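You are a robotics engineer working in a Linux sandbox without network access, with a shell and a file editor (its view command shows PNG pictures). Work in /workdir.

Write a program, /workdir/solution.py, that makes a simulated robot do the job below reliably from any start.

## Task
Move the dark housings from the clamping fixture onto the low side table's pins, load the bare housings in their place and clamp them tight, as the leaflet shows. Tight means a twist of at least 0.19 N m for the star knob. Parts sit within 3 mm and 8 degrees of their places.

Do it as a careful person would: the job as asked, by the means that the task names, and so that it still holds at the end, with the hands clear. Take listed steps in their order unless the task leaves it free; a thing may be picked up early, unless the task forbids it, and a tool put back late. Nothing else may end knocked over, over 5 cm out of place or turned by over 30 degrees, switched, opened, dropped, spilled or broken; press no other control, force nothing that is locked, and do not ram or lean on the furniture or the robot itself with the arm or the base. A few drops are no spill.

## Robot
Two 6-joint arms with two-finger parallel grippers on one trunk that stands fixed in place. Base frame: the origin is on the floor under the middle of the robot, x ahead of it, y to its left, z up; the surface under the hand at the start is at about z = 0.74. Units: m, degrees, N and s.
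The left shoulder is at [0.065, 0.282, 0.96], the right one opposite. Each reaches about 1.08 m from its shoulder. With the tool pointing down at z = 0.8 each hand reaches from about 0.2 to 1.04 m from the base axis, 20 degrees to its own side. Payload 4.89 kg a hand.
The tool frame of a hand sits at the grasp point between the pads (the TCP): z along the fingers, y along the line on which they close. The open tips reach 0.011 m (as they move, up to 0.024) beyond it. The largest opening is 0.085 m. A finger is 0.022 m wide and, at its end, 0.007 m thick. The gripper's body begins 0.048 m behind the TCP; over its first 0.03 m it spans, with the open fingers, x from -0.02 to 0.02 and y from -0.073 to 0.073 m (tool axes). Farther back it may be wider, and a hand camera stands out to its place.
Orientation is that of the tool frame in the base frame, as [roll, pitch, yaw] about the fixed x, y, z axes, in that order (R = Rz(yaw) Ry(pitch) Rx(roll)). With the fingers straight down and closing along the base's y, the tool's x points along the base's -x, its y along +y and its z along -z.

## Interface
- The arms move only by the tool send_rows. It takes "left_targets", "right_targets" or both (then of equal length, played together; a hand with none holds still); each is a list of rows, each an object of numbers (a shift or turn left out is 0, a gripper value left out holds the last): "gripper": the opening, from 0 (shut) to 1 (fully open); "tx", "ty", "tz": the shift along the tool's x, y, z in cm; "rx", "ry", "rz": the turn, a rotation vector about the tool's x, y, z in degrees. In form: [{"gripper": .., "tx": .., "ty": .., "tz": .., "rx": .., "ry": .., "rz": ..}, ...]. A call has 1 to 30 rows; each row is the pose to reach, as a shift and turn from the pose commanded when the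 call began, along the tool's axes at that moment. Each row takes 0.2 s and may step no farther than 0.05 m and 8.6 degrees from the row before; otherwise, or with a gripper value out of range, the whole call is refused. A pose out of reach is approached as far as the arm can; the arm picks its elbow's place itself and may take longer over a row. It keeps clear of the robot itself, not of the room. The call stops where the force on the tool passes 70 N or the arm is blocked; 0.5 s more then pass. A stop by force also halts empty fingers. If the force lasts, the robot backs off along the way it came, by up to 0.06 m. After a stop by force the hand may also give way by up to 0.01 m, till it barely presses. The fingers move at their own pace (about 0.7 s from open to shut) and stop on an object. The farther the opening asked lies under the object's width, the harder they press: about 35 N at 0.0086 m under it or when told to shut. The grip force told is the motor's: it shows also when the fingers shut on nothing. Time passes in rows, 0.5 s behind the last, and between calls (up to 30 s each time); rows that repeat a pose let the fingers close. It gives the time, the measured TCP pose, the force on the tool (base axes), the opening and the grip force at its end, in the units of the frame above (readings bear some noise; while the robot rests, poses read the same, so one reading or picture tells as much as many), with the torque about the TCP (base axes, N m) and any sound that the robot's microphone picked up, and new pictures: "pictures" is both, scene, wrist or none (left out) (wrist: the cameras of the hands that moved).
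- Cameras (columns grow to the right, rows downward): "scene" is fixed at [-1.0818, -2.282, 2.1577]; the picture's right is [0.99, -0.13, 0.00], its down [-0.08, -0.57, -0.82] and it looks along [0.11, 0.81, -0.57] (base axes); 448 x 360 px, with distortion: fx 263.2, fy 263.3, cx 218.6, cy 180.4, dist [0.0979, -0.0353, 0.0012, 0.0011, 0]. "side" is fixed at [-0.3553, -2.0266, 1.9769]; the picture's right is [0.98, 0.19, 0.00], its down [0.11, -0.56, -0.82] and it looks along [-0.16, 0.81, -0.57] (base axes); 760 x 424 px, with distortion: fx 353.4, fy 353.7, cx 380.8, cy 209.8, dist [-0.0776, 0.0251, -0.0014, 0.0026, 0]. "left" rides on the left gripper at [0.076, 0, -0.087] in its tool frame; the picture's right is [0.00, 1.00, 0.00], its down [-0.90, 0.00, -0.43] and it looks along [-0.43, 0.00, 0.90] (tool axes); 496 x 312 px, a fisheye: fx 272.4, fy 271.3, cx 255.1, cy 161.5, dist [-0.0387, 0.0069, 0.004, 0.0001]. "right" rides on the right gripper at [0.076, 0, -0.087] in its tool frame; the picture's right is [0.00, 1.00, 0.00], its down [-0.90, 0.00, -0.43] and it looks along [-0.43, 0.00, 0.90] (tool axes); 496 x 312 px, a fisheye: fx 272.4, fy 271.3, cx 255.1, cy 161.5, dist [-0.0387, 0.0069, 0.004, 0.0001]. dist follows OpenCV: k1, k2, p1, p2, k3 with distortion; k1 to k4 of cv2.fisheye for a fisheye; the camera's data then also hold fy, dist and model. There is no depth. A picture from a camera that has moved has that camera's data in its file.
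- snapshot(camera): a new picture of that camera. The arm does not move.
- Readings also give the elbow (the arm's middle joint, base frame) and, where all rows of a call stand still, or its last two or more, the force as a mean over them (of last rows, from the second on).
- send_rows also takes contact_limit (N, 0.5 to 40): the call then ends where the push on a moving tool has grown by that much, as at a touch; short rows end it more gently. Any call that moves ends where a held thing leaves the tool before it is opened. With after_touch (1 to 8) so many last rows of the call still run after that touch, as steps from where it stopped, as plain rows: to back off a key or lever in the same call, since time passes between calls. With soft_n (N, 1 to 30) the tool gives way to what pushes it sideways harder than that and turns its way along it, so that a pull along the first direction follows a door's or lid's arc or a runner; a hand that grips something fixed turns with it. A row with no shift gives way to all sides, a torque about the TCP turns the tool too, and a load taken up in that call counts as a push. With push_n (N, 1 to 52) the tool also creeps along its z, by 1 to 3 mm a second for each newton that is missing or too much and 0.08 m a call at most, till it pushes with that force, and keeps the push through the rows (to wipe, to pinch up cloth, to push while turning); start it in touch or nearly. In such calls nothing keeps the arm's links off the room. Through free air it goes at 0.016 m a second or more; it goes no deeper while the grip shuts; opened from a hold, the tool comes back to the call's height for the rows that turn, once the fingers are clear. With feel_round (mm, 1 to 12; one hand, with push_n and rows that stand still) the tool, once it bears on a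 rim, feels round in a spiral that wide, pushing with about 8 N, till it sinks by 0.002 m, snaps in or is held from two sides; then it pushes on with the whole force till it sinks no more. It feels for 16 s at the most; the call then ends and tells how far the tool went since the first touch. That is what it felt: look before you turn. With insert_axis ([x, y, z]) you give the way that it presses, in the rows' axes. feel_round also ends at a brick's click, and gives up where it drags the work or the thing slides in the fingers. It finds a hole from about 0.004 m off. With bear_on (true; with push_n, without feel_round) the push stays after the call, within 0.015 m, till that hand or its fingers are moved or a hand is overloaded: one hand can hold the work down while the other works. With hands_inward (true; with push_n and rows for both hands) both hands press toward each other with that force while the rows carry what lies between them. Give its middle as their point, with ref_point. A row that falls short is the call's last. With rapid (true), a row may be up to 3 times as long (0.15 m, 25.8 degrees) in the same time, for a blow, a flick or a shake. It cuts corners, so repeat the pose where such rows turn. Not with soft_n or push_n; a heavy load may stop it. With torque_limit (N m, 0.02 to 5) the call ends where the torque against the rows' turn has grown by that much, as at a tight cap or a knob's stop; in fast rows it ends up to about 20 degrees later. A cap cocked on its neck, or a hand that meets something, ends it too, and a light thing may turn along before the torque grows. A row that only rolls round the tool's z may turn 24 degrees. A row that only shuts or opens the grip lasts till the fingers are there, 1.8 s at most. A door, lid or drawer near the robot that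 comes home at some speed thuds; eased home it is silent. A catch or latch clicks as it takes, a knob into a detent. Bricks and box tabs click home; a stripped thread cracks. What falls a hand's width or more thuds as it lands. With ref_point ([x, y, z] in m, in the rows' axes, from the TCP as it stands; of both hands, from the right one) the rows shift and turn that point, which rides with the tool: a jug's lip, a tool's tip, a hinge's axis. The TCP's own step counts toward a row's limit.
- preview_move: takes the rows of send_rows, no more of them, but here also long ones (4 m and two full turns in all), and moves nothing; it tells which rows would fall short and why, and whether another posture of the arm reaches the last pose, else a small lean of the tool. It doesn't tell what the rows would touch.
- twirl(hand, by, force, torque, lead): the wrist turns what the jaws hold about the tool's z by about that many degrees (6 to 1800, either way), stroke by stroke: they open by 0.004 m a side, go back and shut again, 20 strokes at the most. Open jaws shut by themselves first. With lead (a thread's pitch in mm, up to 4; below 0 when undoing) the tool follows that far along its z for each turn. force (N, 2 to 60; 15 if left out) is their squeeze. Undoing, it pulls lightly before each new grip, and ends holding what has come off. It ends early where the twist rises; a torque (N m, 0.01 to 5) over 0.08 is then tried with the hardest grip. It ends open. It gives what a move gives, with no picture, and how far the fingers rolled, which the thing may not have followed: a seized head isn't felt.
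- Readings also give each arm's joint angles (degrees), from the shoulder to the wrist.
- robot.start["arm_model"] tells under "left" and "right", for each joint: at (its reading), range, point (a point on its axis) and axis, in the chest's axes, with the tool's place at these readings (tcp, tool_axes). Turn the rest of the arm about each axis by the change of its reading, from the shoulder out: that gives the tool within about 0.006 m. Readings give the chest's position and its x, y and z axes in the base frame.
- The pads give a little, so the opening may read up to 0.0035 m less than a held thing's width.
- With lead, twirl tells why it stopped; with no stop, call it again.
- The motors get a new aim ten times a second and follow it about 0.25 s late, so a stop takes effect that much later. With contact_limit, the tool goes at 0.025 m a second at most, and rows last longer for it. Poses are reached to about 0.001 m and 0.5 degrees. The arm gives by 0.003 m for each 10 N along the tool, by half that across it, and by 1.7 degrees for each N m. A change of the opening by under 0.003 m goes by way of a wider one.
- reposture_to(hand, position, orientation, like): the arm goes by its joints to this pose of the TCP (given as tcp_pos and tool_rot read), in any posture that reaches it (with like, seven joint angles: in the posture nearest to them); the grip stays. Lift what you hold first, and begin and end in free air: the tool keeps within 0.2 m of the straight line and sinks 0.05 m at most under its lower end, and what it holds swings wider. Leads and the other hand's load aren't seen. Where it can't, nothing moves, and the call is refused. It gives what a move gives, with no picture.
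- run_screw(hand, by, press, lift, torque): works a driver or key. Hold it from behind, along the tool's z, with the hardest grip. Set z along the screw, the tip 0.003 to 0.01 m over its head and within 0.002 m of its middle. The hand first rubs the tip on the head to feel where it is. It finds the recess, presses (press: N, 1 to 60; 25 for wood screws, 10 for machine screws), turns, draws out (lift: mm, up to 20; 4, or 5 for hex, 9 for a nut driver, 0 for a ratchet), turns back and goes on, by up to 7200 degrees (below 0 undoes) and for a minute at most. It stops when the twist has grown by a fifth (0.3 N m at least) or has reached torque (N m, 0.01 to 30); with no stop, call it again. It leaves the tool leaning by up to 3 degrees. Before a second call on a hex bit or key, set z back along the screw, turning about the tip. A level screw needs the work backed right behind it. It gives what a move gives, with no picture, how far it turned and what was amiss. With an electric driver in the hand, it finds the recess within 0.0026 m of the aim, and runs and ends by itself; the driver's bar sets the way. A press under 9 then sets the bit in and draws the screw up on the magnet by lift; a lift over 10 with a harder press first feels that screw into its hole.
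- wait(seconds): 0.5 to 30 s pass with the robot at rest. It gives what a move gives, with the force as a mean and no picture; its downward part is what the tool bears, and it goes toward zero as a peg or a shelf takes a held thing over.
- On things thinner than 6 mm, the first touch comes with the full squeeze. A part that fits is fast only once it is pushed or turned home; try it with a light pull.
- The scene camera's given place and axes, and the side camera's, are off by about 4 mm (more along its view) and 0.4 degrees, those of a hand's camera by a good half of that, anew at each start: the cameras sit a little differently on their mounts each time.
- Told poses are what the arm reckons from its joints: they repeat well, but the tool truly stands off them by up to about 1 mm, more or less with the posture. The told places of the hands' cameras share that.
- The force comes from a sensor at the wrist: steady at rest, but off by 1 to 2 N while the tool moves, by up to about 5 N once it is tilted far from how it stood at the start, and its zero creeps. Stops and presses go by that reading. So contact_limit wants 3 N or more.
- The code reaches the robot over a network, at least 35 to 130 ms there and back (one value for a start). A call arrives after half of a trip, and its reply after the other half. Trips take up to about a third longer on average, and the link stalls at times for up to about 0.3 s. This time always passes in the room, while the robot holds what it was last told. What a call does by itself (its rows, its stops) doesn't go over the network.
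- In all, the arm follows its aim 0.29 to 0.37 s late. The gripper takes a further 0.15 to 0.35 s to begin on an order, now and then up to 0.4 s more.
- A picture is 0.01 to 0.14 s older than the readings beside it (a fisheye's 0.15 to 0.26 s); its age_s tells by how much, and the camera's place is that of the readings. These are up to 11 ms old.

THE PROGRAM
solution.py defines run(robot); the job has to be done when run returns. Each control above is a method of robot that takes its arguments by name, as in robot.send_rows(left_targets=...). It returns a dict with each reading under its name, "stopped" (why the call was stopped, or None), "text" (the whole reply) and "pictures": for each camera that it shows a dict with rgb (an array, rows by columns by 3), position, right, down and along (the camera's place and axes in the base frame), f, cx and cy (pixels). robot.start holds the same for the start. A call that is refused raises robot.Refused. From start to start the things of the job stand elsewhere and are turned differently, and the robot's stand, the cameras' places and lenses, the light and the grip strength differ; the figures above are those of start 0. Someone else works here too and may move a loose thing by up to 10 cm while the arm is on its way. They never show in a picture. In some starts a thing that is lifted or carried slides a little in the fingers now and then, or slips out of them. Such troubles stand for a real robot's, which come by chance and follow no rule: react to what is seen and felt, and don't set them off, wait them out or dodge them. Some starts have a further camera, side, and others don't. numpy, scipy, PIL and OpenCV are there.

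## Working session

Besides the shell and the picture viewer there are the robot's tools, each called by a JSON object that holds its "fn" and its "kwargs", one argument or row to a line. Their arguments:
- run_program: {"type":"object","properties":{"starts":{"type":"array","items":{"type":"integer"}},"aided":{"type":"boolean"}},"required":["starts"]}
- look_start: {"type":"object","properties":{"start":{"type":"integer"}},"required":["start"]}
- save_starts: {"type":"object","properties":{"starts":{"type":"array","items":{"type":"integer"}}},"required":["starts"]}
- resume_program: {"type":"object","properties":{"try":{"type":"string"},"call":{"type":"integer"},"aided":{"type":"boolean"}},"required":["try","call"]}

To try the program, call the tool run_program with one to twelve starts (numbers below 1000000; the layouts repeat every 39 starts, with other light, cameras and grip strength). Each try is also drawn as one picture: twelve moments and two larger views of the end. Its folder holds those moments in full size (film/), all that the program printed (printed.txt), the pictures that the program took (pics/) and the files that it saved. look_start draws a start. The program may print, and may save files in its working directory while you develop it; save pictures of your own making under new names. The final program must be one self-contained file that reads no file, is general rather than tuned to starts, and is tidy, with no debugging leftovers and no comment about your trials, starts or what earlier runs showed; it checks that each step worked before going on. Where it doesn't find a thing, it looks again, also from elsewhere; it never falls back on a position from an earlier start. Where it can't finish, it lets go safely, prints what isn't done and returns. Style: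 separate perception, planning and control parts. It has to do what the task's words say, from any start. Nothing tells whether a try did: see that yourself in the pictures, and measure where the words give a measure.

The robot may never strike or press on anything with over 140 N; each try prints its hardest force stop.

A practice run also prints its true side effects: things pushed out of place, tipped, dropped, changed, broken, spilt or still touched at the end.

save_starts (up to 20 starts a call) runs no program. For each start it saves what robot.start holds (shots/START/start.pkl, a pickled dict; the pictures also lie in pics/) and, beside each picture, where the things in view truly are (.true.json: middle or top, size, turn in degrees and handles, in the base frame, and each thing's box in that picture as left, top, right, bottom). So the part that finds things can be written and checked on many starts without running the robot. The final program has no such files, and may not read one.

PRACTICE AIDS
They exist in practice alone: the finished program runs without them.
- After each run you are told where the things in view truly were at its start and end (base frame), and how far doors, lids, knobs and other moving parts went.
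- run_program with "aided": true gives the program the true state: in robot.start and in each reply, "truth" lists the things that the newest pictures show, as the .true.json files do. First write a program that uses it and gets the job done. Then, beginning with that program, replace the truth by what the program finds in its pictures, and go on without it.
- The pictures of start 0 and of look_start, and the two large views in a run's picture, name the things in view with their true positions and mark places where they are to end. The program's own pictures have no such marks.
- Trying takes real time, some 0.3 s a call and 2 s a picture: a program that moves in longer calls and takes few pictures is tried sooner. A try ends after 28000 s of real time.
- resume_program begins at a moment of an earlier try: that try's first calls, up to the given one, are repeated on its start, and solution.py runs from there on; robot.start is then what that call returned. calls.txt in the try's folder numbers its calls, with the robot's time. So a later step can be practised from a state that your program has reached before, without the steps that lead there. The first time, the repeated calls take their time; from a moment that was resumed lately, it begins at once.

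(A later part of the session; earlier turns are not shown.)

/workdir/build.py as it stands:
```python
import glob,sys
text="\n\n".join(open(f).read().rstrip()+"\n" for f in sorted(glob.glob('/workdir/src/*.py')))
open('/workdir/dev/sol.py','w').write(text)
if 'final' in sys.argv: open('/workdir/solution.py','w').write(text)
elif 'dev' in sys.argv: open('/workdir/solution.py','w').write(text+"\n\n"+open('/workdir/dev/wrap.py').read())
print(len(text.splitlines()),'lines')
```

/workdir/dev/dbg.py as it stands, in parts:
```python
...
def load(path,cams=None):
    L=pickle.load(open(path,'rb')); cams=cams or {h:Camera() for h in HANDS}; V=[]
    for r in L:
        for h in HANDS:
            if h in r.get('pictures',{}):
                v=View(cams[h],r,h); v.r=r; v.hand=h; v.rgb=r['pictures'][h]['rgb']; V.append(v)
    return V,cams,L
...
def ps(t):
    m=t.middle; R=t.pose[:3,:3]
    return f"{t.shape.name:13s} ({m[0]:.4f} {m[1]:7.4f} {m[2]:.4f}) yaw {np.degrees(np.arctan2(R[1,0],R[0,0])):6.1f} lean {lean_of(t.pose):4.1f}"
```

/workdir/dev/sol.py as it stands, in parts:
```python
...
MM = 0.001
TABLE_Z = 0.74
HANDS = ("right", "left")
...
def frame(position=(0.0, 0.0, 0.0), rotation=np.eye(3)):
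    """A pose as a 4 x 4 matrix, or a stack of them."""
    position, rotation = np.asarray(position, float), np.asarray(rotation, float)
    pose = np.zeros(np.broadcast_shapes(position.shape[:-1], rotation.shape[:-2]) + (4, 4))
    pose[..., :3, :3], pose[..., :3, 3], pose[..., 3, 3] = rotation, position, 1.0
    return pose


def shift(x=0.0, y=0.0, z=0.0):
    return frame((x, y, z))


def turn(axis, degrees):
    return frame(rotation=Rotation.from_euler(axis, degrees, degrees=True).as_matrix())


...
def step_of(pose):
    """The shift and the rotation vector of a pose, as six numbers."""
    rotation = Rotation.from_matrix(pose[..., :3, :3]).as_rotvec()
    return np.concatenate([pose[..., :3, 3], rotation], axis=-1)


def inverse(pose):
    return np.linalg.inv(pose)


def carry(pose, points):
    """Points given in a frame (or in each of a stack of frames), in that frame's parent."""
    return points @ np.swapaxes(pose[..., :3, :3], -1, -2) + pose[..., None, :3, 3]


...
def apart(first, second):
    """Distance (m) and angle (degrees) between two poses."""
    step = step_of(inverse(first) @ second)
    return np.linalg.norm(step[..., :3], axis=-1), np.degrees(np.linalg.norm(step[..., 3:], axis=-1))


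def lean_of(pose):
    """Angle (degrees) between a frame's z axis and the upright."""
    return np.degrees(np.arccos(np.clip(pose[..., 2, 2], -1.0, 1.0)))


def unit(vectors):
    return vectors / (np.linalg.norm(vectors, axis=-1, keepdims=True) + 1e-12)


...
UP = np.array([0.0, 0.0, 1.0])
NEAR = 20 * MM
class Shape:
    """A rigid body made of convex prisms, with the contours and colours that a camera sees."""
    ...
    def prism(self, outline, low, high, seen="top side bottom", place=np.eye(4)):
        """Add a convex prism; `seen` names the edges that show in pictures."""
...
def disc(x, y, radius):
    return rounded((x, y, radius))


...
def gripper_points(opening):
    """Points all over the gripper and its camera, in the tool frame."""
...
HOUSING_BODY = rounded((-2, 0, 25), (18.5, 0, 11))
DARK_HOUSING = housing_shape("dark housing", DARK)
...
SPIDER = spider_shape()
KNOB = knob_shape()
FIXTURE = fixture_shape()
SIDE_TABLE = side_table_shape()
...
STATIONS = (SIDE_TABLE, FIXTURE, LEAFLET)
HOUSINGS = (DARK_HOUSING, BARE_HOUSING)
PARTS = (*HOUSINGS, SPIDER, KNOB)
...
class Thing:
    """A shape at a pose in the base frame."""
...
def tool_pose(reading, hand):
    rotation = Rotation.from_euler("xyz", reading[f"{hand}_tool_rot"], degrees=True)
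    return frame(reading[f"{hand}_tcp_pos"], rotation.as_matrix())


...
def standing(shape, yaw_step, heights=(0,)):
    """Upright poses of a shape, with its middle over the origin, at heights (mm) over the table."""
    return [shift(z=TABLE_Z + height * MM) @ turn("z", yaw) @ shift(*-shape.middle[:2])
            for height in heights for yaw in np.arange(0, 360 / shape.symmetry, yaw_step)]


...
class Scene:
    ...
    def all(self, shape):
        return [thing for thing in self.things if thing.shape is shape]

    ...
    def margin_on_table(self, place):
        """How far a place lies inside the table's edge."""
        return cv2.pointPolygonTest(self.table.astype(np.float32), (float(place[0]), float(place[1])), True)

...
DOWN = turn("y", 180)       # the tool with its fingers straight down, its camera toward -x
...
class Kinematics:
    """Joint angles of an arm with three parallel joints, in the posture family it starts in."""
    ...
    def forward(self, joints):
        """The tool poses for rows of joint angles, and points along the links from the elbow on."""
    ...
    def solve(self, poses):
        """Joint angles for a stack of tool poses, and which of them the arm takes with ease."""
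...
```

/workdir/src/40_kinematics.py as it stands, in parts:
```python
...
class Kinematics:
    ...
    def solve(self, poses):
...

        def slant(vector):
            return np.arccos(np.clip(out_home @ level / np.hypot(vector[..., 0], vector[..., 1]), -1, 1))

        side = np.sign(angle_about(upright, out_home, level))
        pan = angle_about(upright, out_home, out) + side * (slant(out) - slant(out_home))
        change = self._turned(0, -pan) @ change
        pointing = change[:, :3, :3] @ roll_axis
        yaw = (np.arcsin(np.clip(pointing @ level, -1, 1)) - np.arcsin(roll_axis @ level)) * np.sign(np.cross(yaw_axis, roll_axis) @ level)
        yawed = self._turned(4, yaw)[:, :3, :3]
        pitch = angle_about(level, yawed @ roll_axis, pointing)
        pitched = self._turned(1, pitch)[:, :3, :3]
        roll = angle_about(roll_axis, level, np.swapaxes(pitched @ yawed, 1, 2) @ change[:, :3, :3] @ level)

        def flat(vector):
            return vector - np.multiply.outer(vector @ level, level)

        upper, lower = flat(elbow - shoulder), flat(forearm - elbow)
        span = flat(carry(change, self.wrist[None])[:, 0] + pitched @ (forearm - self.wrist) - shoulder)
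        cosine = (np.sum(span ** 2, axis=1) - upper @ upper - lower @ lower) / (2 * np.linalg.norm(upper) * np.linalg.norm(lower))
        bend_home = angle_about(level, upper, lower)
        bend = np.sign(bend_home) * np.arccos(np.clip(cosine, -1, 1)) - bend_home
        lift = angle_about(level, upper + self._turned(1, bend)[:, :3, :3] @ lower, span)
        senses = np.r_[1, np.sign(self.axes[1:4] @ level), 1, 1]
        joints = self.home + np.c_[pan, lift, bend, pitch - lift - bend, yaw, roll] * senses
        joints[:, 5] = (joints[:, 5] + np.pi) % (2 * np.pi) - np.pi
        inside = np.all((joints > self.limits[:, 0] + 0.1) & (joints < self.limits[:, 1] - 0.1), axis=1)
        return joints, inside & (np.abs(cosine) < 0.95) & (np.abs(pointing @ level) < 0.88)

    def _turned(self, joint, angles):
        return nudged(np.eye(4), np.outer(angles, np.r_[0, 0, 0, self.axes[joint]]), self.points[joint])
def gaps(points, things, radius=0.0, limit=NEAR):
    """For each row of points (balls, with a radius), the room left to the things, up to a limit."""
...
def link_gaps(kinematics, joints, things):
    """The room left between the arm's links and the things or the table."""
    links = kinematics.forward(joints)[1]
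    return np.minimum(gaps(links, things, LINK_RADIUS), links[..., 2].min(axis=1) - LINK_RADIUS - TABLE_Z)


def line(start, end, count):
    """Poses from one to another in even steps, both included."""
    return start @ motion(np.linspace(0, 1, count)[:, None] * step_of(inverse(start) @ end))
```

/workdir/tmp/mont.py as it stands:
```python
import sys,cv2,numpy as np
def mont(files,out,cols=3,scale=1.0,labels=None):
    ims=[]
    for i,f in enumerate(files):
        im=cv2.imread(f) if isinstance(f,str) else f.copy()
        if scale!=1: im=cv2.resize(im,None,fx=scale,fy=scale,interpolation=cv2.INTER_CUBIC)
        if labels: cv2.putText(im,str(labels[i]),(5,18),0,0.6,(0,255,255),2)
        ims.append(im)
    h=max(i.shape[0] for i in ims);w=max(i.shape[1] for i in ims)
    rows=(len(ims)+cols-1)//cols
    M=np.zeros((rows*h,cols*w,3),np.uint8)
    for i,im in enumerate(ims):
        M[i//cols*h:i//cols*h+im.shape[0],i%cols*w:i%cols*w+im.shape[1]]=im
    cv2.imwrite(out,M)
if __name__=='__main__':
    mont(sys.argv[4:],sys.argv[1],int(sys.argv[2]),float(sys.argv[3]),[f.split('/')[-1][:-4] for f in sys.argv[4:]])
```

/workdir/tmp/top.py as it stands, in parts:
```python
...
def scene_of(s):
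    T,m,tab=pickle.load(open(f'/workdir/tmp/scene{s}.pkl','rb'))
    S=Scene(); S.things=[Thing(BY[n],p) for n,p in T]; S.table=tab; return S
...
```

View /workdir/tmp/a.png

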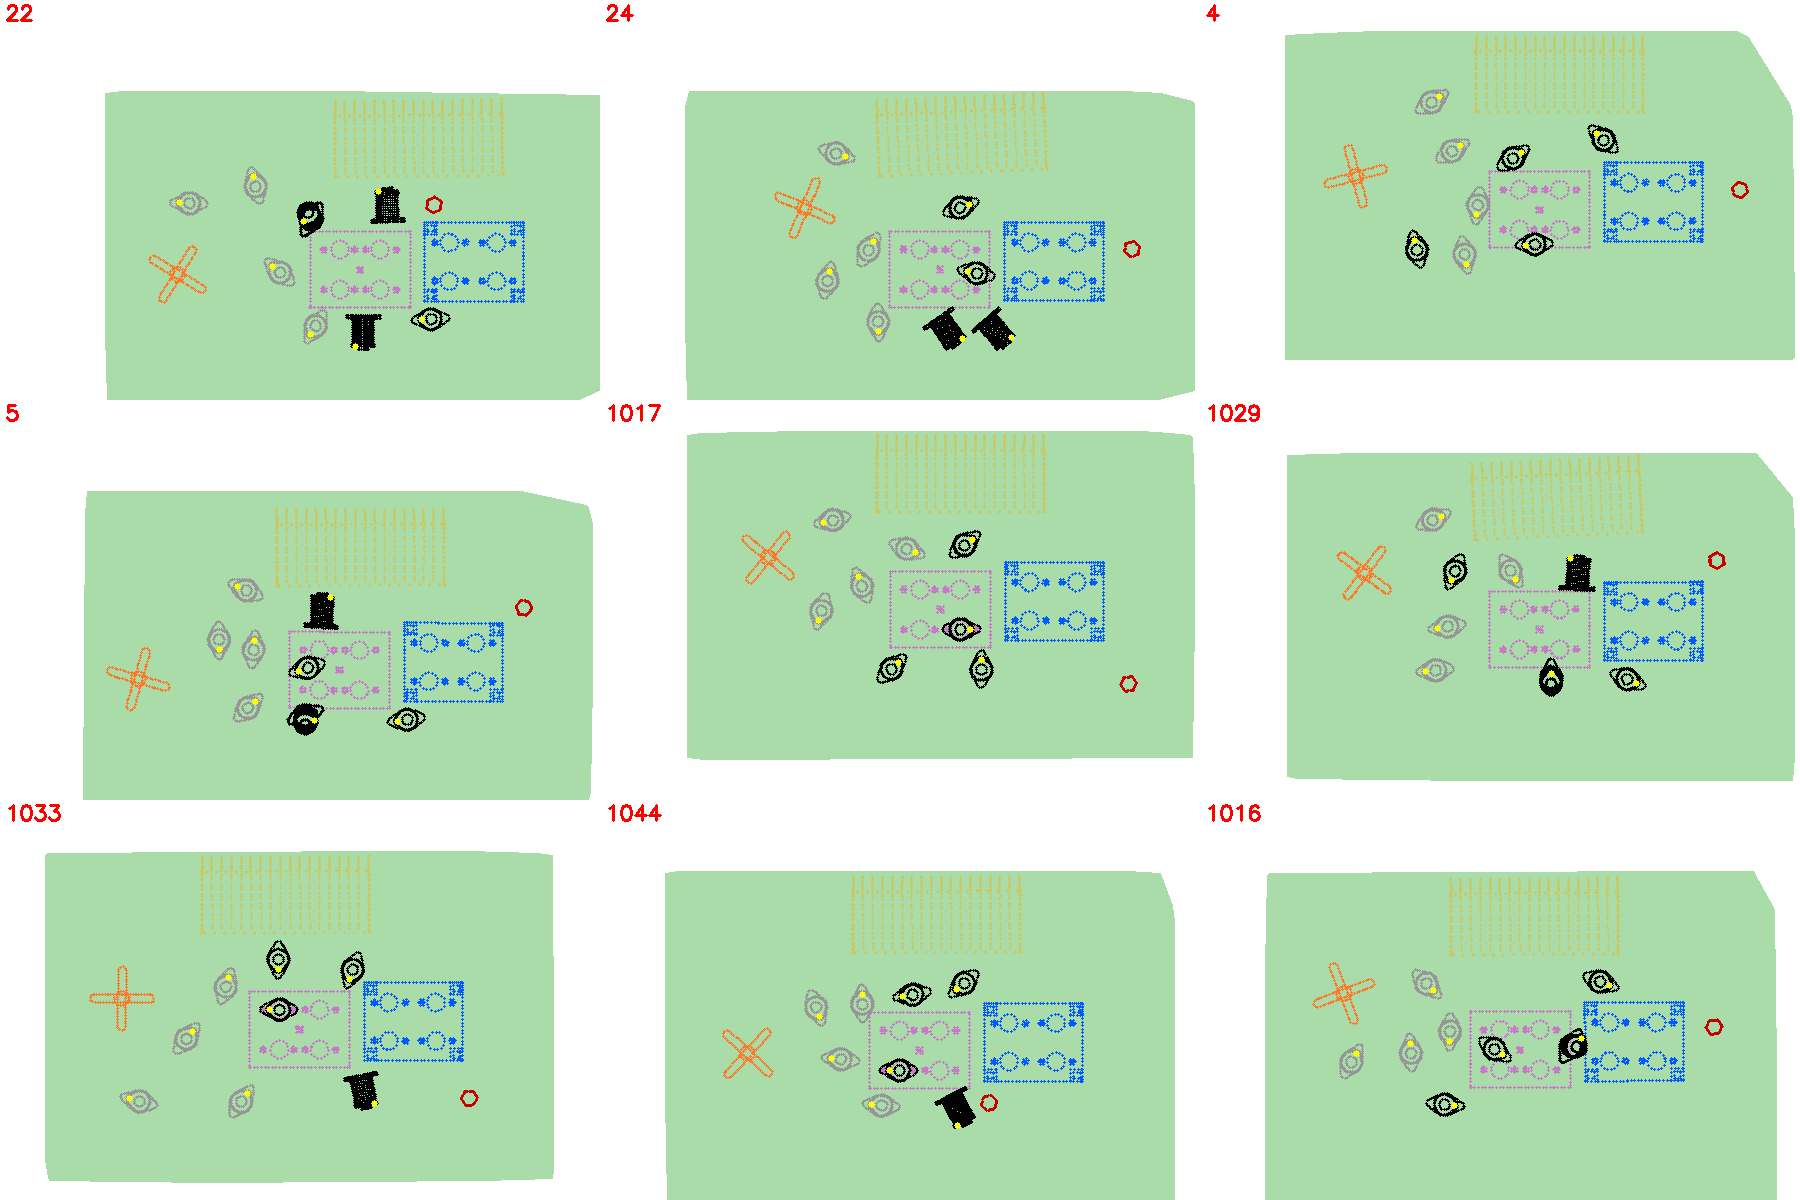

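```bash
cd /workdir && python3 - <<'E'
import pickle,json,glob,numpy as np
s=pickle.load(open('shots/0/start.pkl','rb'))
print(s['arm_model']['right']['range'], s['arm_model']['right']['at'])
print(np.round(s['arm_model']['right']['point'],3))
zs=set()
for n in range(39):
    s=pickle.load(open(f'shots/{n}/start.pkl','rb'))
    t=json.load(open(glob.glob(f'shots/{n}/pics/*right*.true.json')[0])); t=t['things'] if isinstance(t,dict) else t
    zs.add((tuple(s['chest position']),tuple(sorted({x['centre'][2] for x in t if 'bare' in x['name']}))))
print(zs)
E
cat > solution.py <<'E'
import sys; sys.path.insert(0,'/workdir/dev')
from sol import *
import pickle
def run(robot):
    r=robot.start; rng=np.random.default_rng(1); out=[]
    robot.send_rows(left_targets=[dict(ty=2.5*i,tx=1.5*i) for i in range(1,11)])
    K=Kinematics(r,'right'); T0=tool_pose(r,'right')
    while len(out)<420:
        far=len(out)>=330
        p=rng.uniform([.6,-.6,.77],[1.05,.3,1.0]) if far else rng.uniform([.34,-.6,.77],[.62,.15,.92])
        az=rng.uniform(0,360); lean=rng.uniform(0,40 if far else 85)
        T=frame(p)@turn('z',az)@turn('y',lean)@turn('z',rng.choice([0,180])+rng.uniform(-20,20))@DOWN
        q,ok=K.solve(T[None])
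        if not ok[0]: continue
        if far and np.linalg.norm(p[:2]-[.06,-.42])<.8: continue
        Q=K.home+np.linspace(0,1,9)[1:,None]*(q[0]-K.home)
        P=K.forward(Q)[0]; st=step_of(inverse(T0)@P)
        rows=[dict(zip(('tx','ty','tz','rx','ry','rz'),map(float,np.r_[s[:3]*100,np.degrees(s[3:])]))) for s in st]
        try: a=robot.preview_move(right_targets=rows)
        except robot.Refused as e: a={'text':'REFUSED '+str(e)}
        out.append((T,q[0],{k:v for k,v in a.items() if k!='pictures'}))
    pickle.dump(out,open('prev.pkl','wb'))
    print(out[0][2])
E
```

```text
[[-170.0, 170.0], [-95.0, 112.0], [0.0, 0.0], [2.0, 164.0], [-66.0, 273.0], [-170.0, 170.0], [-175.0, 175.0]] [23.11, 0.56, 0.0, 86.21, 86.82, 90.01, 23.1]
[[ 0.06  -0.42   0.   ]
 [ 0.006 -0.293  0.   ]
 [ 0.006 -0.293  0.   ]
 [ 0.061 -0.412  0.425]
 [ 0.421 -0.258  0.447]
 [ 0.371 -0.142  0.447]
 [ 0.463 -0.102  0.347]]
{((0.0001, -0.0001, 0.96), (0.782,)), ((0.0, 0.0, 0.9598), (0.782,)), ((-0.0, -0.0, 0.9599), (0.782,)), ((0.0, 0.0001, 0.96), (0.782,)), ((0.0, 0.0002, 0.9599), (0.782,)), ((-0.0, 0.0002, 0.9598), (0.782,)), ((0.0002, -0.0001, 0.96), (0.782,)), ((-0.0001, -0.0002, 0.9599), (0.782,)), ((0.0, 0.0001, 0.9602), (0.782,)), ((-0.0001, 0.0, 0.9601), (0.782,)), ((-0.0, -0.0001, 0.9599), (0.782,)), ((0.0, -0.0001, 0.96), (0.782,)), ((0.0001, 0.0001, 0.9598), (0.782,)), ((0.0001, 0.0001, 0.9599), (0.782,)), ((0.0, -0.0, 0.96), (0.782,)), ((0.0, -0.0, 0.9601), (0.782,)), ((-0.0001, -0.0001, 0.96), (0.782,)), ((-0.0001, -0.0001, 0.9601), (0.782,)), ((0.0, -0.0002, 0.96), (0.782,)), ((0.0001, -0.0, 0.9601), (0.782,)), ((-0.0, -0.0001, 0.9601), (0.782,)), ((-0.0002, 0.0001, 0.96), (0.782,)), ((0.0001, 0.0001, 0.9601), (0.782,)), ((0.0, 0.0001, 0.9599), (0.782,))}
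```

{"fn": "run_program", "kwargs": {
  "starts": [0]
}}

```text
start 0: the program ran to its end; ended at 47 s after 421 calls; force stops 0; side effects: none; picture: runs/014_start0/film.png
truly, at the start (base frame, m): small bare housing middle [0.74, 0.067, 0.782], turned -169.0 degrees; small dark housing middle [0.737, -0.34, 0.782], turned 125.0 degrees; small bare housing middle [0.734, 0.215, 0.782], turned 136.0 degrees; small dark housing middle [0.446, -0.266, 0.782], turned 91.0 degrees; small bare housing middle [0.707, -0.061, 0.782], turned -129.0 degrees; small dark housing middle [0.438, 0.011, 0.782], turned -105.0 degrees; small bare housing middle [0.571, 0.086, 0.782], turned 130.0 degrees; small dark housing middle [0.58, -0.184, 0.796], turned -95.0 degrees; clamp spider middle [0.508, 0.292, 0.75], turned -136.0 degrees; star knob middle [0.515, -0.628, 0.75], turned 131.0 degrees
truly, at the end (base frame, m): small bare housing middle [0.74, 0.067, 0.782], turned -169.0 degrees; small dark housing middle [0.737, -0.34, 0.782], turned 125.0 degrees; small bare housing middle [0.734, 0.215, 0.782], turned 136.0 degrees; small dark housing middle [0.446, -0.266, 0.782], turned 91.0 degrees; small bare housing middle [0.707, -0.061, 0.782], turned -129.0 degrees; small dark housing middle [0.438, 0.011, 0.782], turned -105.0 degrees; small bare housing middle [0.571, 0.086, 0.782], turned 130.0 degrees; small dark housing middle [0.58, -0.184, 0.796], turned -95.0 degrees; clamp spider middle [0.508, 0.292, 0.75], turned -136.0 degrees; star knob middle [0.515, -0.628, 0.75], turned 131.0 degrees
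{'stopped': None, 'text': 'every row is in reach', 'every row is in reach': ''}
```

```bash
cd /workdir && cat > tmp/t8.py <<'E'
import sys; sys.path+=['/workdir/dev']
from dbg import *
import collections,re
O=pickle.load(open('runs/014_start0/prev.pkl','rb'))
K=Kinematics(pickle.load(open('shots/0/start.pkl','rb')),'right')
print(collections.Counter(re.sub(r'[-\d.]+','N',a['text'])[:230] for T,q,a in O).most_common(8))
for T,q,a in O:
    if a['text']!='every row is in reach':
        L=K.forward(q[None])[1][0]
        print(T[:3,3].round(2),round(180-lean_of(T)),np.degrees(q).round(),'wrist',L[10].round(2),a['text'][:100])
Q=np.degrees([q for T,q,a in O if a['text']=='every row is in reach']); print(Q.min(0).round(),Q.max(0).round())
E
python3 tmp/t8.py | cut -c1-2500 | head -60
```

```text
[('every row is in reach', 407), ('right hand would fall short: row N (row N: joint N at its end (N is at the shoulder); short by N m and N degrees; another posture of the arm reaches the last pose)', 9), ("right hand would fall short: row N (row N: the arm would meet the robot's body; short by N m and N degrees; no clear posture reaches the last pose from here; it does with the tool turned by [N, N, N] degrees about the base axes)", 3), ('right hand would fall short: row N, N (row N: joint N at its end (N is at the shoulder); short by N m and N degrees; another posture of the arm reaches the last pose)', 1)]
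[ 0.35 -0.44  0.79] 0 [-31.  -1. 155. 154.  90. 160.] wrist [ 0.36 -0.44  1.03] right hand would fall short: row 8 (row 8: joint 6 at its end (1 is at the shoulder); short by 0.005
[ 0.42 -0.57  0.79] 21 [-55.  13. 153. 177.  71. 128.] wrist [ 0.33 -0.58  1.01] right hand would fall short: row 8 (row 8: joint 6 at its end (1 is at the shoulder); short by 0.009
[ 0.37 -0.51  0.92] 70 [-51.  22. 110.  62.  77. 166.] wrist [ 0.47 -0.71  1.  ] right hand would fall short: row 7, 8 (row 7: joint 6 at its end (1 is at the shoulder); short by 0.
[ 0.52 -0.1   0.9 ] 44 [  22.   41.   70.   67.   93. -164.] wrist [ 0.67 -0.02  1.07] right hand would fall short: row 8 (row 8: joint 6 at its end (1 is at the shoulder); short by 0.003
[0.47 0.02 0.9 ] 22 [  33.   32.   82.   92.   89. -165.] wrist [0.55 0.06 1.13] right hand would fall short: row 8 (row 8: joint 6 at its end (1 is at the shoulder); short by 0.004
[ 0.53 -0.15  0.87] 83 [  38.   58.  117.  250.  150. -154.] wrist [ 0.31 -0.06  0.9 ] right hand would fall short: row 8 (row 8: the arm would meet the robot's body; short by 0.03 m and 
[ 0.54 -0.02  0.8 ] 37 [  25.   49.   70.   83.   83. -169.] wrist [0.68 0.01 0.99] right hand would fall short: row 8 (row 8: joint 6 at its end (1 is at the shoulder); short by 0.003
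[ 0.51 -0.33  0.84] 62 [ 21.  31. 126. 147. 151. -93.] wrist [ 0.45 -0.13  0.95] right hand would fall short: row 8 (row 8: the arm would meet the robot's body; short by 0.005 m and
[ 0.45 -0.55  0.88] 21 [-33.   9. 118. 107.  96. 156.] wrist [ 0.53 -0.57  1.11] right hand would fall short: row 8 (row 8: joint 6 at its end (1 is at the shoulder); short by 0.007
[0.43 0.06 0.81] 75 [ 52.  61. 117. 251. 123.  -5.] wrist [ 0.21 -0.01  0.87] right hand would fall short: row 8 (row 8: the arm would meet the robot's body; short by 0.021 m and
[ 0.4  -0.46  0.9 ] 62 [-32.  24. 105.  67.  89. 167.] wrist [ 0.58 -0.58  1.01] right hand would fall short: row 8 (row 8: joint 6 at its end (1 is at the shoulder); short by 0.004
[0.48 0.11 0.89] 69 [  51.   47.  113.  225.  121. -150.] wrist [0.26 0.04 0.97] right hand would fall short: row 8 (row 8: joint 6 at its end (1 is at the shoulder); short by 0.006
[0.62 0.22 0.79] 17 [  41.   55.   67.  137.   96. -158.] wrist [0.56 0.2  1.02] right hand would fall short: row 8 (row 8: joint 6 at its end (1 is at the shoulder); short by 0.006
[ -87.  -29.   19.   29.   29. -169.] [ 64.  80. 157. 261. 151. 169.]
```

```bash
cd /workdir && python3 - <<'E'
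import re
p='src/40_kinematics.py'; s=open(p).read()
s=s.replace('''        yaw = (np.arcsin(np.clip(pointing @ level, -1, 1)) - np.arcsin(roll_axis @ level)) * np.sign(np.cross(yaw_axis, roll_axis) @ level)
''','''        yaw = np.arcsin(np.clip(pointing @ level, -1, 1)) - np.arcsin(roll_axis @ level)
        yaw *= np.sign(np.cross(yaw_axis, roll_axis) @ level)
''')
s=s.replace('''        cosine = (np.sum(span ** 2, axis=1) - upper @ upper - lower @ lower) / (2 * np.linalg.norm(upper) * np.linalg.norm(lower))
''','''        cosine = np.sum(span ** 2, axis=1) - upper @ upper - lower @ lower
        cosine /= 2 * np.linalg.norm(upper) * np.linalg.norm(lower)
''')
s=s.replace('''        inside = np.all((joints > self.limits[:, 0] + 0.1) & (joints < self.limits[:, 1] - 0.1), axis=1)
        return joints, inside & (np.abs(cosine) < 0.95) & (np.abs(pointing @ level) < 0.88)
''','''        inside = np.all((joints > self.limits[:, 0] + 0.1) & (joints < self.limits[:, 1] - 0.1), axis=1)
        off_trunk = np.linalg.norm((out + base)[:, :2], axis=1) > 0.28
        return joints, inside & off_trunk & (cosine > -0.89) & (cosine < 0.95) & (np.abs(pointing @ level) < 0.8)
''')
open(p,'w').write(s)
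E
cat > src/42_grips.py <<'E'
# ---------------------------------------------------------------------------------------------
# Planning: ways to hold the parts
# ---------------------------------------------------------------------------------------------

HOVER = 100 * MM            # how far behind its grip a hand stops to look
APPROACH = np.array([shift(z=-back * HOVER) for back in (0, 0.12, 0.25, 0.4, 0.55, 0.75, 1)])


@dataclass(eq=False)
class Grip:
    """A way to hold a shape."""
    pose: np.ndarray        # of the tool, in the shape's frame
    width: float            # between the pads when they hold it
    opening: float          # between the pads before and after
    cost: float
    steady: bool            # good enough to seat the part, not only to carry it

    def points(self, is_open):
        return gripper_points(round(self.opening if is_open else self.width, 3))


def grip_pair(contact, yaw, tilt, back, width, cost, steady):
    """One grip with a wide and one with a narrow opening; the TCP stays `back` behind the contact."""
    pose = frame(np.multiply(contact, MM)) @ turn("z", yaw) @ turn("y", tilt) @ DOWN @ shift(z=-back * MM)
    return [Grip(pose, width * MM, (width + spare) * MM, cost + abs(tilt) / 15 + extra, steady)
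            for spare, extra in ((22, 0.0), (11, 1.5))]


def housing_grips():
    """Grips on the body or the cap, steady where both pads meet the body's round part."""
    holds = [(53, 0, 0.0), (53, 8, 0.7), (42, 0, 0.5), (42, 8, 1.0), (74, 0, 2.5), (74, 11, 3.5)]
    for yaw, tilt, (height, back, cost) in itertools.product(range(0, 360, 15), range(-105, 106, 15), holds):
        if (height < 50 and abs(tilt) < 45) or (height > 70 and abs(tilt) > 30):
            continue
        across = HOUSING_BODY @ turn("z", yaw)[:2, 1]
        middle = HOUSING_BODY[[across.argmin(), across.argmax()]].mean(axis=0)
        askew = min(yaw % 180, -yaw % 180)
        width = np.ptp(across) + 2 * (height > 70)
        yield from grip_pair((*middle, height), yaw, tilt, back, width, cost + askew / 30, askew <= 45)


@cache
def grips_of(shape):
    if shape is SPIDER:
        return [grip for yaw in range(0, 360, 90) for grip in grip_pair((0, 0, 5), yaw, 0, 18.5, 50, 0, True)]
    if shape is KNOB:
        return [grip for yaw in range(30, 390, 60) for tilt in range(-30, 31, 15)
                for grip in grip_pair((0, 0, 11), yaw, tilt, 15 + abs(tilt) / 6, 35, 0, tilt == 0)]
    return [grip for grip in housing_grips()
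            if shape.distance(carry(grip.pose, palm_points(grip)), NEAR).min() > 2 * MM]


def palm_points(grip):
    """The gripper's points without those of its pads and their roots, which come close to what it holds."""
    points = grip.points(is_open=True)
    return points[(points[:, 2] < -47 * MM) | (np.abs(points[:, 1]) > grip.opening / 2 + 3 * MM)]
E
cat > src/44_planner.py <<'E'
# ---------------------------------------------------------------------------------------------
# Planning: picks, drops and routes
# ---------------------------------------------------------------------------------------------

PARKED = {"right": shift(0.45, -0.57, 1.15) @ DOWN, "left": shift(0.45, 0.57, 1.15) @ DOWN}
LEAST_ROOM, AMPLE_ROOM = 2.5 * MM, 12 * MM
RELAY_COST = 7.0            # of setting a part down on the way and gripping it anew
LIFTS = np.array([shift(z=height * MM) for height in (0, 12, 25, 40, 60, 80)])


@dataclass
class Drop:
    """Where a held part is to go: onto a station's seat, or else onto a free spot of the table."""
    pose: np.ndarray
    cost: float
    station: Thing = None


@dataclass
class Pick:
    thing: Thing
    hand: str
    grip: Grip
    cost: float


def tool_lean(tools):
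    return 180.0 - lean_of(tools)


def room_cost(room):
    return np.inf if room < LEAST_ROOM else max(AMPLE_ROOM - room, 0.0) / (3 * MM)


def parked_hand_shape():
    shape = Shape("parked hand", spacing=100)
    shape.prism(disc(0, 0, 110), -350, 30, "")
    return shape


class Planner:
    """Chooses hands, grips, places and paths that leave room to everything in the scene."""

    def __init__(self, scene, start):
        self.scene = scene
        self.arms = {hand: Kinematics(start, hand) for hand in HANDS}
        self.parked = {hand: Thing(parked_hand_shape(), PARKED[hand]) for hand in HANDS}
        self.failures = []      # tool poses at which something went wrong

    def room(self, hand, tools, points, without=None):
        """The least room that points riding on the tool, and the arm, leave along some poses."""
        joints, reached = self.arms[hand].solve(tools)
        if not reached.all() or np.abs(np.diff(joints, axis=0)).max(initial=0.0) > 1.0:
            return -np.inf
        things = self.scene.others(without) + [self.parked[other] for other in HANDS if other != hand]
        return min(gaps(carry(tools, points), things).min(), link_gaps(self.arms[hand], joints, things).min())

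    def best_pick(self, things, seats):
        """The cheapest way to bring one of some things to a seat, or at least nearer to that."""
        best = Pick(None, None, None, np.inf)
        for thing in things:
            spots = [] if seats and self._in_the_open(thing) else self.spots(thing)
            for bound, hand, grip in self._candidates(thing):
                if bound + (0.0 if grip.steady else RELAY_COST) >= best.cost:
                    continue
                cost = bound + self.pick_cost(hand, thing, grip)
                drop = cost < best.cost and self.best_drop(hand, thing, grip, seats + spots, best.cost - cost)
                if drop and self.way_out(hand, thing, grip) is not None:
                    best = Pick(thing, hand, grip, cost + drop.cost)
        return best if best.thing else None

    def pick_cost(self, hand, thing, grip):
        """What it costs that a grip is cramped; infinite where it can't be taken."""
        tool = thing.pose @ grip.pose
        if min(carry(tool, grip.points(is_open))[:, 2].min() for is_open in (True, False)) < TABLE_Z + 1.2 * MM:
            return np.inf
        room = self.room(hand, tool[None], grip.points(False), thing)
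        return room_cost(room if room < LEAST_ROOM else
                         min(room, self.room(hand, tool @ APPROACH, grip.points(True), thing)))

    def way_out(self, hand, thing, grip):
        """Tool poses that lift a gripped thing clear: straight up, or first aside from under an edge."""
        asides = [(0.0, 0.0)] + [(far * np.cos(way), far * np.sin(way)) for far in (12 * MM, 25 * MM, 40 * MM)
                                 for way in np.radians(np.arange(0, 360, 45))]
        ways = [[(0.0, 0.0, 0.0), (0.0, 0.0, 3 * MM), (*aside, 3 * MM), (*aside, 85 * MM)] for aside in asides]
        skin, tool = carry(thing.pose, thing.shape.skin), thing.pose @ grip.pose
        others = self.scene.others(thing)
        least = [min(gaps(skin, [other]), 3 * MM) - 1.5 * MM for other in others]
        for way in np.array(ways):
            moves = np.vstack([np.linspace(*leg, 1 + int(np.linalg.norm(leg[1] - leg[0]) / (4 * MM)))
                               for leg in zip(way, way[1:])])
            if (all(gaps(skin + moves[:, None], [other]).min() > room for other, room in zip(others, least))
                    and self.room(hand, frame(moves[::3]) @ tool, grip.points(False), thing) > 0.5 * LEAST_ROOM):
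                return frame(way) @ tool
        return None

    def best_drop(self, hand, thing, grip, drops, limit=np.inf):
        """The cheapest of some drops for a thing held by a grip, if one costs less than a limit."""
        drops = [drop for drop in drops if drop.cost < limit and (grip.steady or not drop.station)]
        if not drops:
            return None
        tools = np.array([drop.pose for drop in drops]) @ grip.pose
        lean, exact = tool_lean(tools), np.array([bool(drop.station) for drop in drops])
        bounds = np.array([drop.cost for drop in drops]) + lean / np.where(exact, 20, 45) + self._blame(tools)
        bounds[~self.arms[hand].solve(tools)[1] | (lean > np.where(exact, 33, 93))] = np.inf
        best = None
        for index in np.argsort(bounds)[:12]:
            if bounds[index] >= limit:
                break
            cost = bounds[index] + self._drop_cost(hand, thing, grip, tools[index])
            if cost < limit:
                best, limit = Drop(drops[index].pose, cost, drops[index].station), cost
        return best

    def spots(self, thing, count=25):
        """Drops on free spots of the table near a thing: upright, or else as it lies now."""
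        places = np.array(list(itertools.product(np.arange(0.42, 0.84, 0.04), np.arange(-0.7, 0.25, 0.04))))
        places = places[[self._is_open(place, thing) for place in places]]
        costs = RELAY_COST + 3.0 * np.linalg.norm(places - thing.middle[:2], axis=1)
        rests = [(rest, 0.0) for rest in standing(thing.shape, 30)]
        if lean_of(thing.pose) > 60 and not self._is_open(thing.middle[:2], thing):
            rest = frame(rotation=thing.pose[:3, :3]) @ shift(*-thing.shape.middle)
            rest = shift(z=TABLE_Z - carry(rest, thing.shape.skin)[:, 2].min()) @ rest
            rests += [(turn("z", yaw) @ rest, RELAY_COST) for yaw in range(0, 360, 30)]
        rests = [(turn("z", 360 / thing.shape.symmetry * k) @ rest, cost)
                 for rest, cost in rests for k in range(thing.shape.symmetry)]
        return [Drop(shift(*places[index]) @ rest, costs[index] + cost)
                for index in np.argsort(costs)[:count * 2:2] for rest, cost in rests]

    def route(self, hand, start, goal, points):
        """Legs of tool poses that lead up from a start, over everything, and down to a goal."""
        arm = self.arms[hand]
        floor = TABLE_Z + (0.125 if all(self.scene.all(shape) for shape in STATIONS) else 0.29)
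        wanted = min(AMPLE_ROOM, *(self.room(hand, end[None], points) - 2 * MM for end in (start, goal)))

        def raised(pose, rise, pull):
            inward = unit((arm.points[0] - pose[:3, 3]) * (1, 1, 0)) * pull
            return frame(inward + UP * max(floor + rise - carry(pose, points)[:, 2].min(), 0.0)) @ pose

        for rise, pull in itertools.product((0.01, 0.05, 0.1, 0.16, 0.22), (0.0, 0.05, 0.12)):
            ends = np.array([raised(start, rise, pull), raised(goal, rise, pull)])
            joints, reached = arm.solve(ends)
            if not reached.all():
                continue
            over = arm.forward(np.linspace(*joints, 3 + int(np.abs(joints[1] - joints[0]).max() / 0.04)))[0]
            legs = [line(start, ends[0], 8), over, line(ends[1], goal, 8)]
            if (carry(over, points)[..., 2].min() > floor
                    and all(self.room(hand, leg, points) >= wanted > -np.inf for leg in legs)):
                return legs
        return None

    def _candidates(self, thing):
        """Each hand's grips on a thing that it reaches, with a lower bound of their cost, in order."""
        grips = grips_of(thing.shape)
        tools = thing.pose @ np.array([grip.pose for grip in grips])
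        lever = np.linalg.norm((tools[:, :3, 3] - thing.middle)[:, :2], axis=1)
        bounds = np.array([grip.cost for grip in grips]) + tool_lean(tools) / 45 + lever / (20 * MM)
        bounds += self._blame(tools)
        found = [(bounds[index] + 0.3 * (hand == "left"), hand, grips[index]) for hand in HANDS
                 for index in np.flatnonzero(self.arms[hand].solve(tools)[1] & (tool_lean(tools) < 52))]
        return sorted(found, key=lambda candidate: candidate[0])

    def _drop_cost(self, hand, thing, grip, tool):
        if carry(tool, grip.points(False))[:, 2].min() < TABLE_Z + 1.2 * MM:
            return np.inf
        room = self.room(hand, LIFTS @ tool, grip.points(False), thing)
        return room_cost(room if room < LEAST_ROOM else
                         min(room, self.room(hand, tool @ APPROACH, grip.points(True), thing)))

    def _blame(self, tools):
        """An extra cost for tool poses like those at which something went wrong."""
        costs = np.zeros(len(tools))
        for failure in self.failures:
            distance, angle = apart(failure, tools)
            costs += 2.0 * ((distance < 25 * MM) & (angle < 20))
        return costs

    def _is_open(self, place, thing):
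        """Whether a place on the table is in the right arm's easy reach and free all round."""
        needed = thing.shape.radius + 45 * MM
        column = np.array([(*place, TABLE_Z + height) for height in (0.01, 0.058)])
        return (0.36 < np.linalg.norm(place - self.arms["right"].points[0, :2]) < 0.8
                and self.scene.margin_on_table(place) > needed
                and all(np.linalg.norm(carry(other.pose, other.shape.skin)[:, :2] - place, axis=1).min() > needed
                        and other.distance(column).min() > 0 for other in self.scene.others(thing)))

    def _in_the_open(self, thing):
        return lean_of(thing.pose) < 5 and self._is_open(thing.middle[:2], thing)
E
cat > tmp/t9.py <<'E'
import sys; sys.path+=['/workdir/dev','/workdir/tmp']
from top import *
start=pickle.load(open('/workdir/shots/0/start.pkl','rb'))
def seats_for(S,shape):
    st=S.all(SIDE_TABLE if shape is DARK_HOUSING else FIXTURE)[0]
    if shape in HOUSINGS: P=[st.pose@s for s in st.shape.seats]
    elif shape is SPIDER: P=[st.pose@shift(z=.110)@turn('z',a) for a in (0,90,180,270)]
    else: P=[st.pose@shift(z=.138)@turn('z',a) for a in range(0,360,30)]
    return st,P
def gd(g):
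    R=g.pose[:3,:3]; c=R[:,1]; return f"yaw{np.degrees(np.arctan2(-c[0],c[1])):.0f} tilt{180-lean_of(g.pose):.0f} z{g.pose[2,3]*1e3:.0f} sp{(g.opening-g.width)*1e3:.0f}"
def sim(S,name,verbose=False):
    P=Planner(S,start); t0=time.time(); n=0; cur={h:PARKED[h] for h in HANDS}; notes=[]
    for shape in PARTS:
        st,seats=seats_for(S,shape); todo=S.all(shape)
        for it in range(14):
            if not todo: break
            t=time.time(); D=[Drop(p,0,st) for p in seats]
            k=P.best_pick(todo,D)
            if k is None: notes.append(f'STUCK {shape.name} {[ps(x) for x in todo]}'); break
            d=P.best_drop(k.hand,k.thing,k.grip,D+P.spots(k.thing)); w=P.way_out(k.hand,k.thing,k.grip)
            tool=k.thing.pose@k.grip.pose; h=k.hand
            for o in HANDS:
                if o!=h and cur[o] is not PARKED[o]:
                    if P.route(o,cur[o],PARKED[o],gripper_points(.07)) is None: notes.append('NOROUTE park')
                    cur[o]=PARKED[o]
            r1=P.route(h,cur[h],tool@APPROACH[-1],k.grip.points(True))
            before=ps(k.thing); S.things.remove(k.thing)
            load=np.vstack([k.grip.points(False),carry(inverse(k.grip.pose),shape.skin[::3])])
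            r2=P.route(h,w[-1],shift(z=.05)@d.pose@k.grip.pose,load)
            S.things.append(k.thing); k.thing.pose=d.pose; cur[h]=d.pose@k.grip.pose@APPROACH[-1]
            msg=f"{before} {h} {gd(k.grip)} lean{tool_lean(tool):.0f}->{tool_lean(d.pose@k.grip.pose):.0f} cost {k.cost:.1f} {'seat' if d.station else 'RELAY '+ps(k.thing)[13:]} aside {np.linalg.norm(w[2,:2,3]-w[0,:2,3])*1e3:.0f} {'NOROUTE1' if r1 is None else ''}{'NOROUTE2' if r2 is None else ''} {time.time()-t:.1f}s"
            if verbose or k.cost>4 or 'NOR' in msg: notes.append(msg)
            if d.station:
                todo.remove(k.thing); seats=[p for p in seats if p is not d.pose]
            n+=1
    print(name,n,'moves',f'{time.time()-t0:.0f}s'); [print('   ',x) for x in notes]
if __name__=='__main__':
    for s in [a for a in sys.argv[1:] if a[0]!='-']: sim(scene_of(s),s,'-v' in sys.argv)
E
python3 build.py; export OMP_NUM_THREADS=1 OPENBLAS_NUM_THREADS=1; python3 tmp/t9.py -v 22 4
```

```text
1166 lines
22 12 moves 14s
    dark housing  (0.7091 -0.1741 0.7877) yaw  151.2 lean 13.7 right yaw-0 tilt0 z53 sp22 lean14->0 cost 0.5 seat aside 0  2.1s
    dark housing  (0.4517 -0.4759 0.7813) yaw   93.1 lean  0.2 right yaw45 tilt0 z53 sp22 lean0->0 cost 2.1 seat aside 0  1.3s
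    dark housing  (0.4186 -0.3078 0.7660) yaw   89.1 lean 91.2 left yaw60 tilt45 z48 sp22 lean46->45 cost 16.5 RELAY  (0.4200 -0.0200 0.7820) yaw    0.0 lean  0.0 aside 0  1.0s
    dark housing  (0.4200 -0.0200 0.7820) yaw    0.0 lean  0.0 right yaw-0 tilt0 z61 sp22 lean0->0 cost 1.4 seat aside 0  1.1s
    dark housing  (0.7376 -0.3682 0.7655) yaw   92.8 lean 91.3 right yaw-60 tilt75 z44 sp22 lean16->16 cost 24.2 RELAY  (0.4200 -0.0200 0.7665) yaw  152.8 lean 91.3 aside 0  0.7s
    dark housing  (0.4200 -0.0200 0.7665) yaw  152.8 lean 91.3 right yaw-60 tilt45 z48 sp22 lean46->45 cost 15.3 RELAY  (0.4200 -0.0200 0.7820) yaw    0.0 lean  0.0 aside 0  0.5s
    dark housing  (0.4200 -0.0200 0.7820) yaw    0.0 lean  0.0 right yaw-0 tilt0 z61 sp22 lean0->0 cost 1.4 seat aside 0  0.7s
    bare housing  (0.5697 -0.0988 0.7823) yaw   48.4 lean  0.1 right yaw-0 tilt0 z53 sp22 lean0->0 cost 0.1 seat aside 0  1.9s
    bare housing  (0.7420  0.1278 0.7821) yaw   87.6 lean  0.1 right yaw-0 tilt0 z53 sp22 lean0->0 cost 0.1 seat aside 0  0.8s
    bare housing  (0.4335 -0.1882 0.7823) yaw  149.1 lean  0.2 right yaw180 tilt0 z61 sp22 lean0->0 cost 1.4 seat aside 0  2.6s
    bare housing  (0.7855 -0.0389 0.7824) yaw   15.2 lean  0.3 right yaw-0 tilt0 z61 sp22 lean0->0 cost 1.4 seat aside 0  0.7s
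    STUCK spider ['spider        (0.5641  0.1557 0.7488) yaw   13.6 lean  0.1']
    star knob     (0.7378 -0.4850 0.7492) yaw   56.9 lean  0.3 right yaw150 tilt0 z26 sp22 lean0->0 cost 1.7 seat aside 0  0.5s
4 11 moves 13s
    dark housing  (0.8549 -0.1836 0.7807) yaw  -53.8 lean  0.8 right yaw-0 tilt0 z53 sp22 lean1->0 cost 0.1 seat aside 0  0.9s
    dark housing  (0.6268  0.0580 0.7826) yaw   13.9 lean  0.4 right yaw-0 tilt0 z53 sp22 lean0->0 cost 0.1 seat aside 0  0.7s
    dark housing  (0.9014 -0.4078 0.7808) yaw   47.5 lean  1.2 right yaw180 tilt0 z61 sp22 lean1->0 cost 1.5 seat aside 0  2.0s
    dark housing  (0.6390 -0.2355 0.7953) yaw   94.0 lean  0.6 right yaw45 tilt0 z53 sp22 lean1->0 cost 1.8 seat aside 0  1.9s
    bare housing  (0.7356 -0.0945 0.7824) yaw  173.9 lean  0.2 right yaw-0 tilt0 z53 sp22 lean0->0 cost 0.1 seat aside 0  2.0s
    bare housing  (0.6122 -0.0617 0.7826) yaw -169.1 lean  0.2 right yaw180 tilt0 z53 sp22 lean0->0 cost 0.1 seat aside 0  1.4s
    bare housing  (0.8730 -0.0315 0.7827) yaw  -58.4 lean  0.1 right yaw135 tilt0 z53 sp22 lean0->0 cost 1.8 seat aside 0  1.0s
    bare housing  (0.9952  0.0196 0.7826) yaw  -56.1 lean  0.3 left yaw-165 tilt30 z53 sp22 lean30->30 cost 12.1 RELAY  (0.7000  0.0200 0.7820) yaw  180.0 lean  0.0 aside 0  1.1s
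    bare housing  (0.7000  0.0200 0.7820) yaw  180.0 lean  0.0 right yaw-0 tilt0 z61 sp22 lean0->0 cost 1.4 seat aside 0  0.9s
    spider        (0.8095  0.2102 0.7500) yaw   59.7 lean  0.0 left yaw-0 tilt0 z24 sp22 lean0->0 cost 7.9 RELAY  (0.6600  0.1000 0.7500) yaw    0.0 lean  0.0 aside 0  0.5s
    spider        (0.6600  0.1000 0.7500) yaw    0.0 lean  0.0 right yaw-0 tilt0 z24 sp22 lean0->0 cost 0.0 seat aside 0  0.3s
    STUCK star knob ['star knob     (0.7751 -0.7498 0.7485) yaw   74.9 lean  0.8']
```

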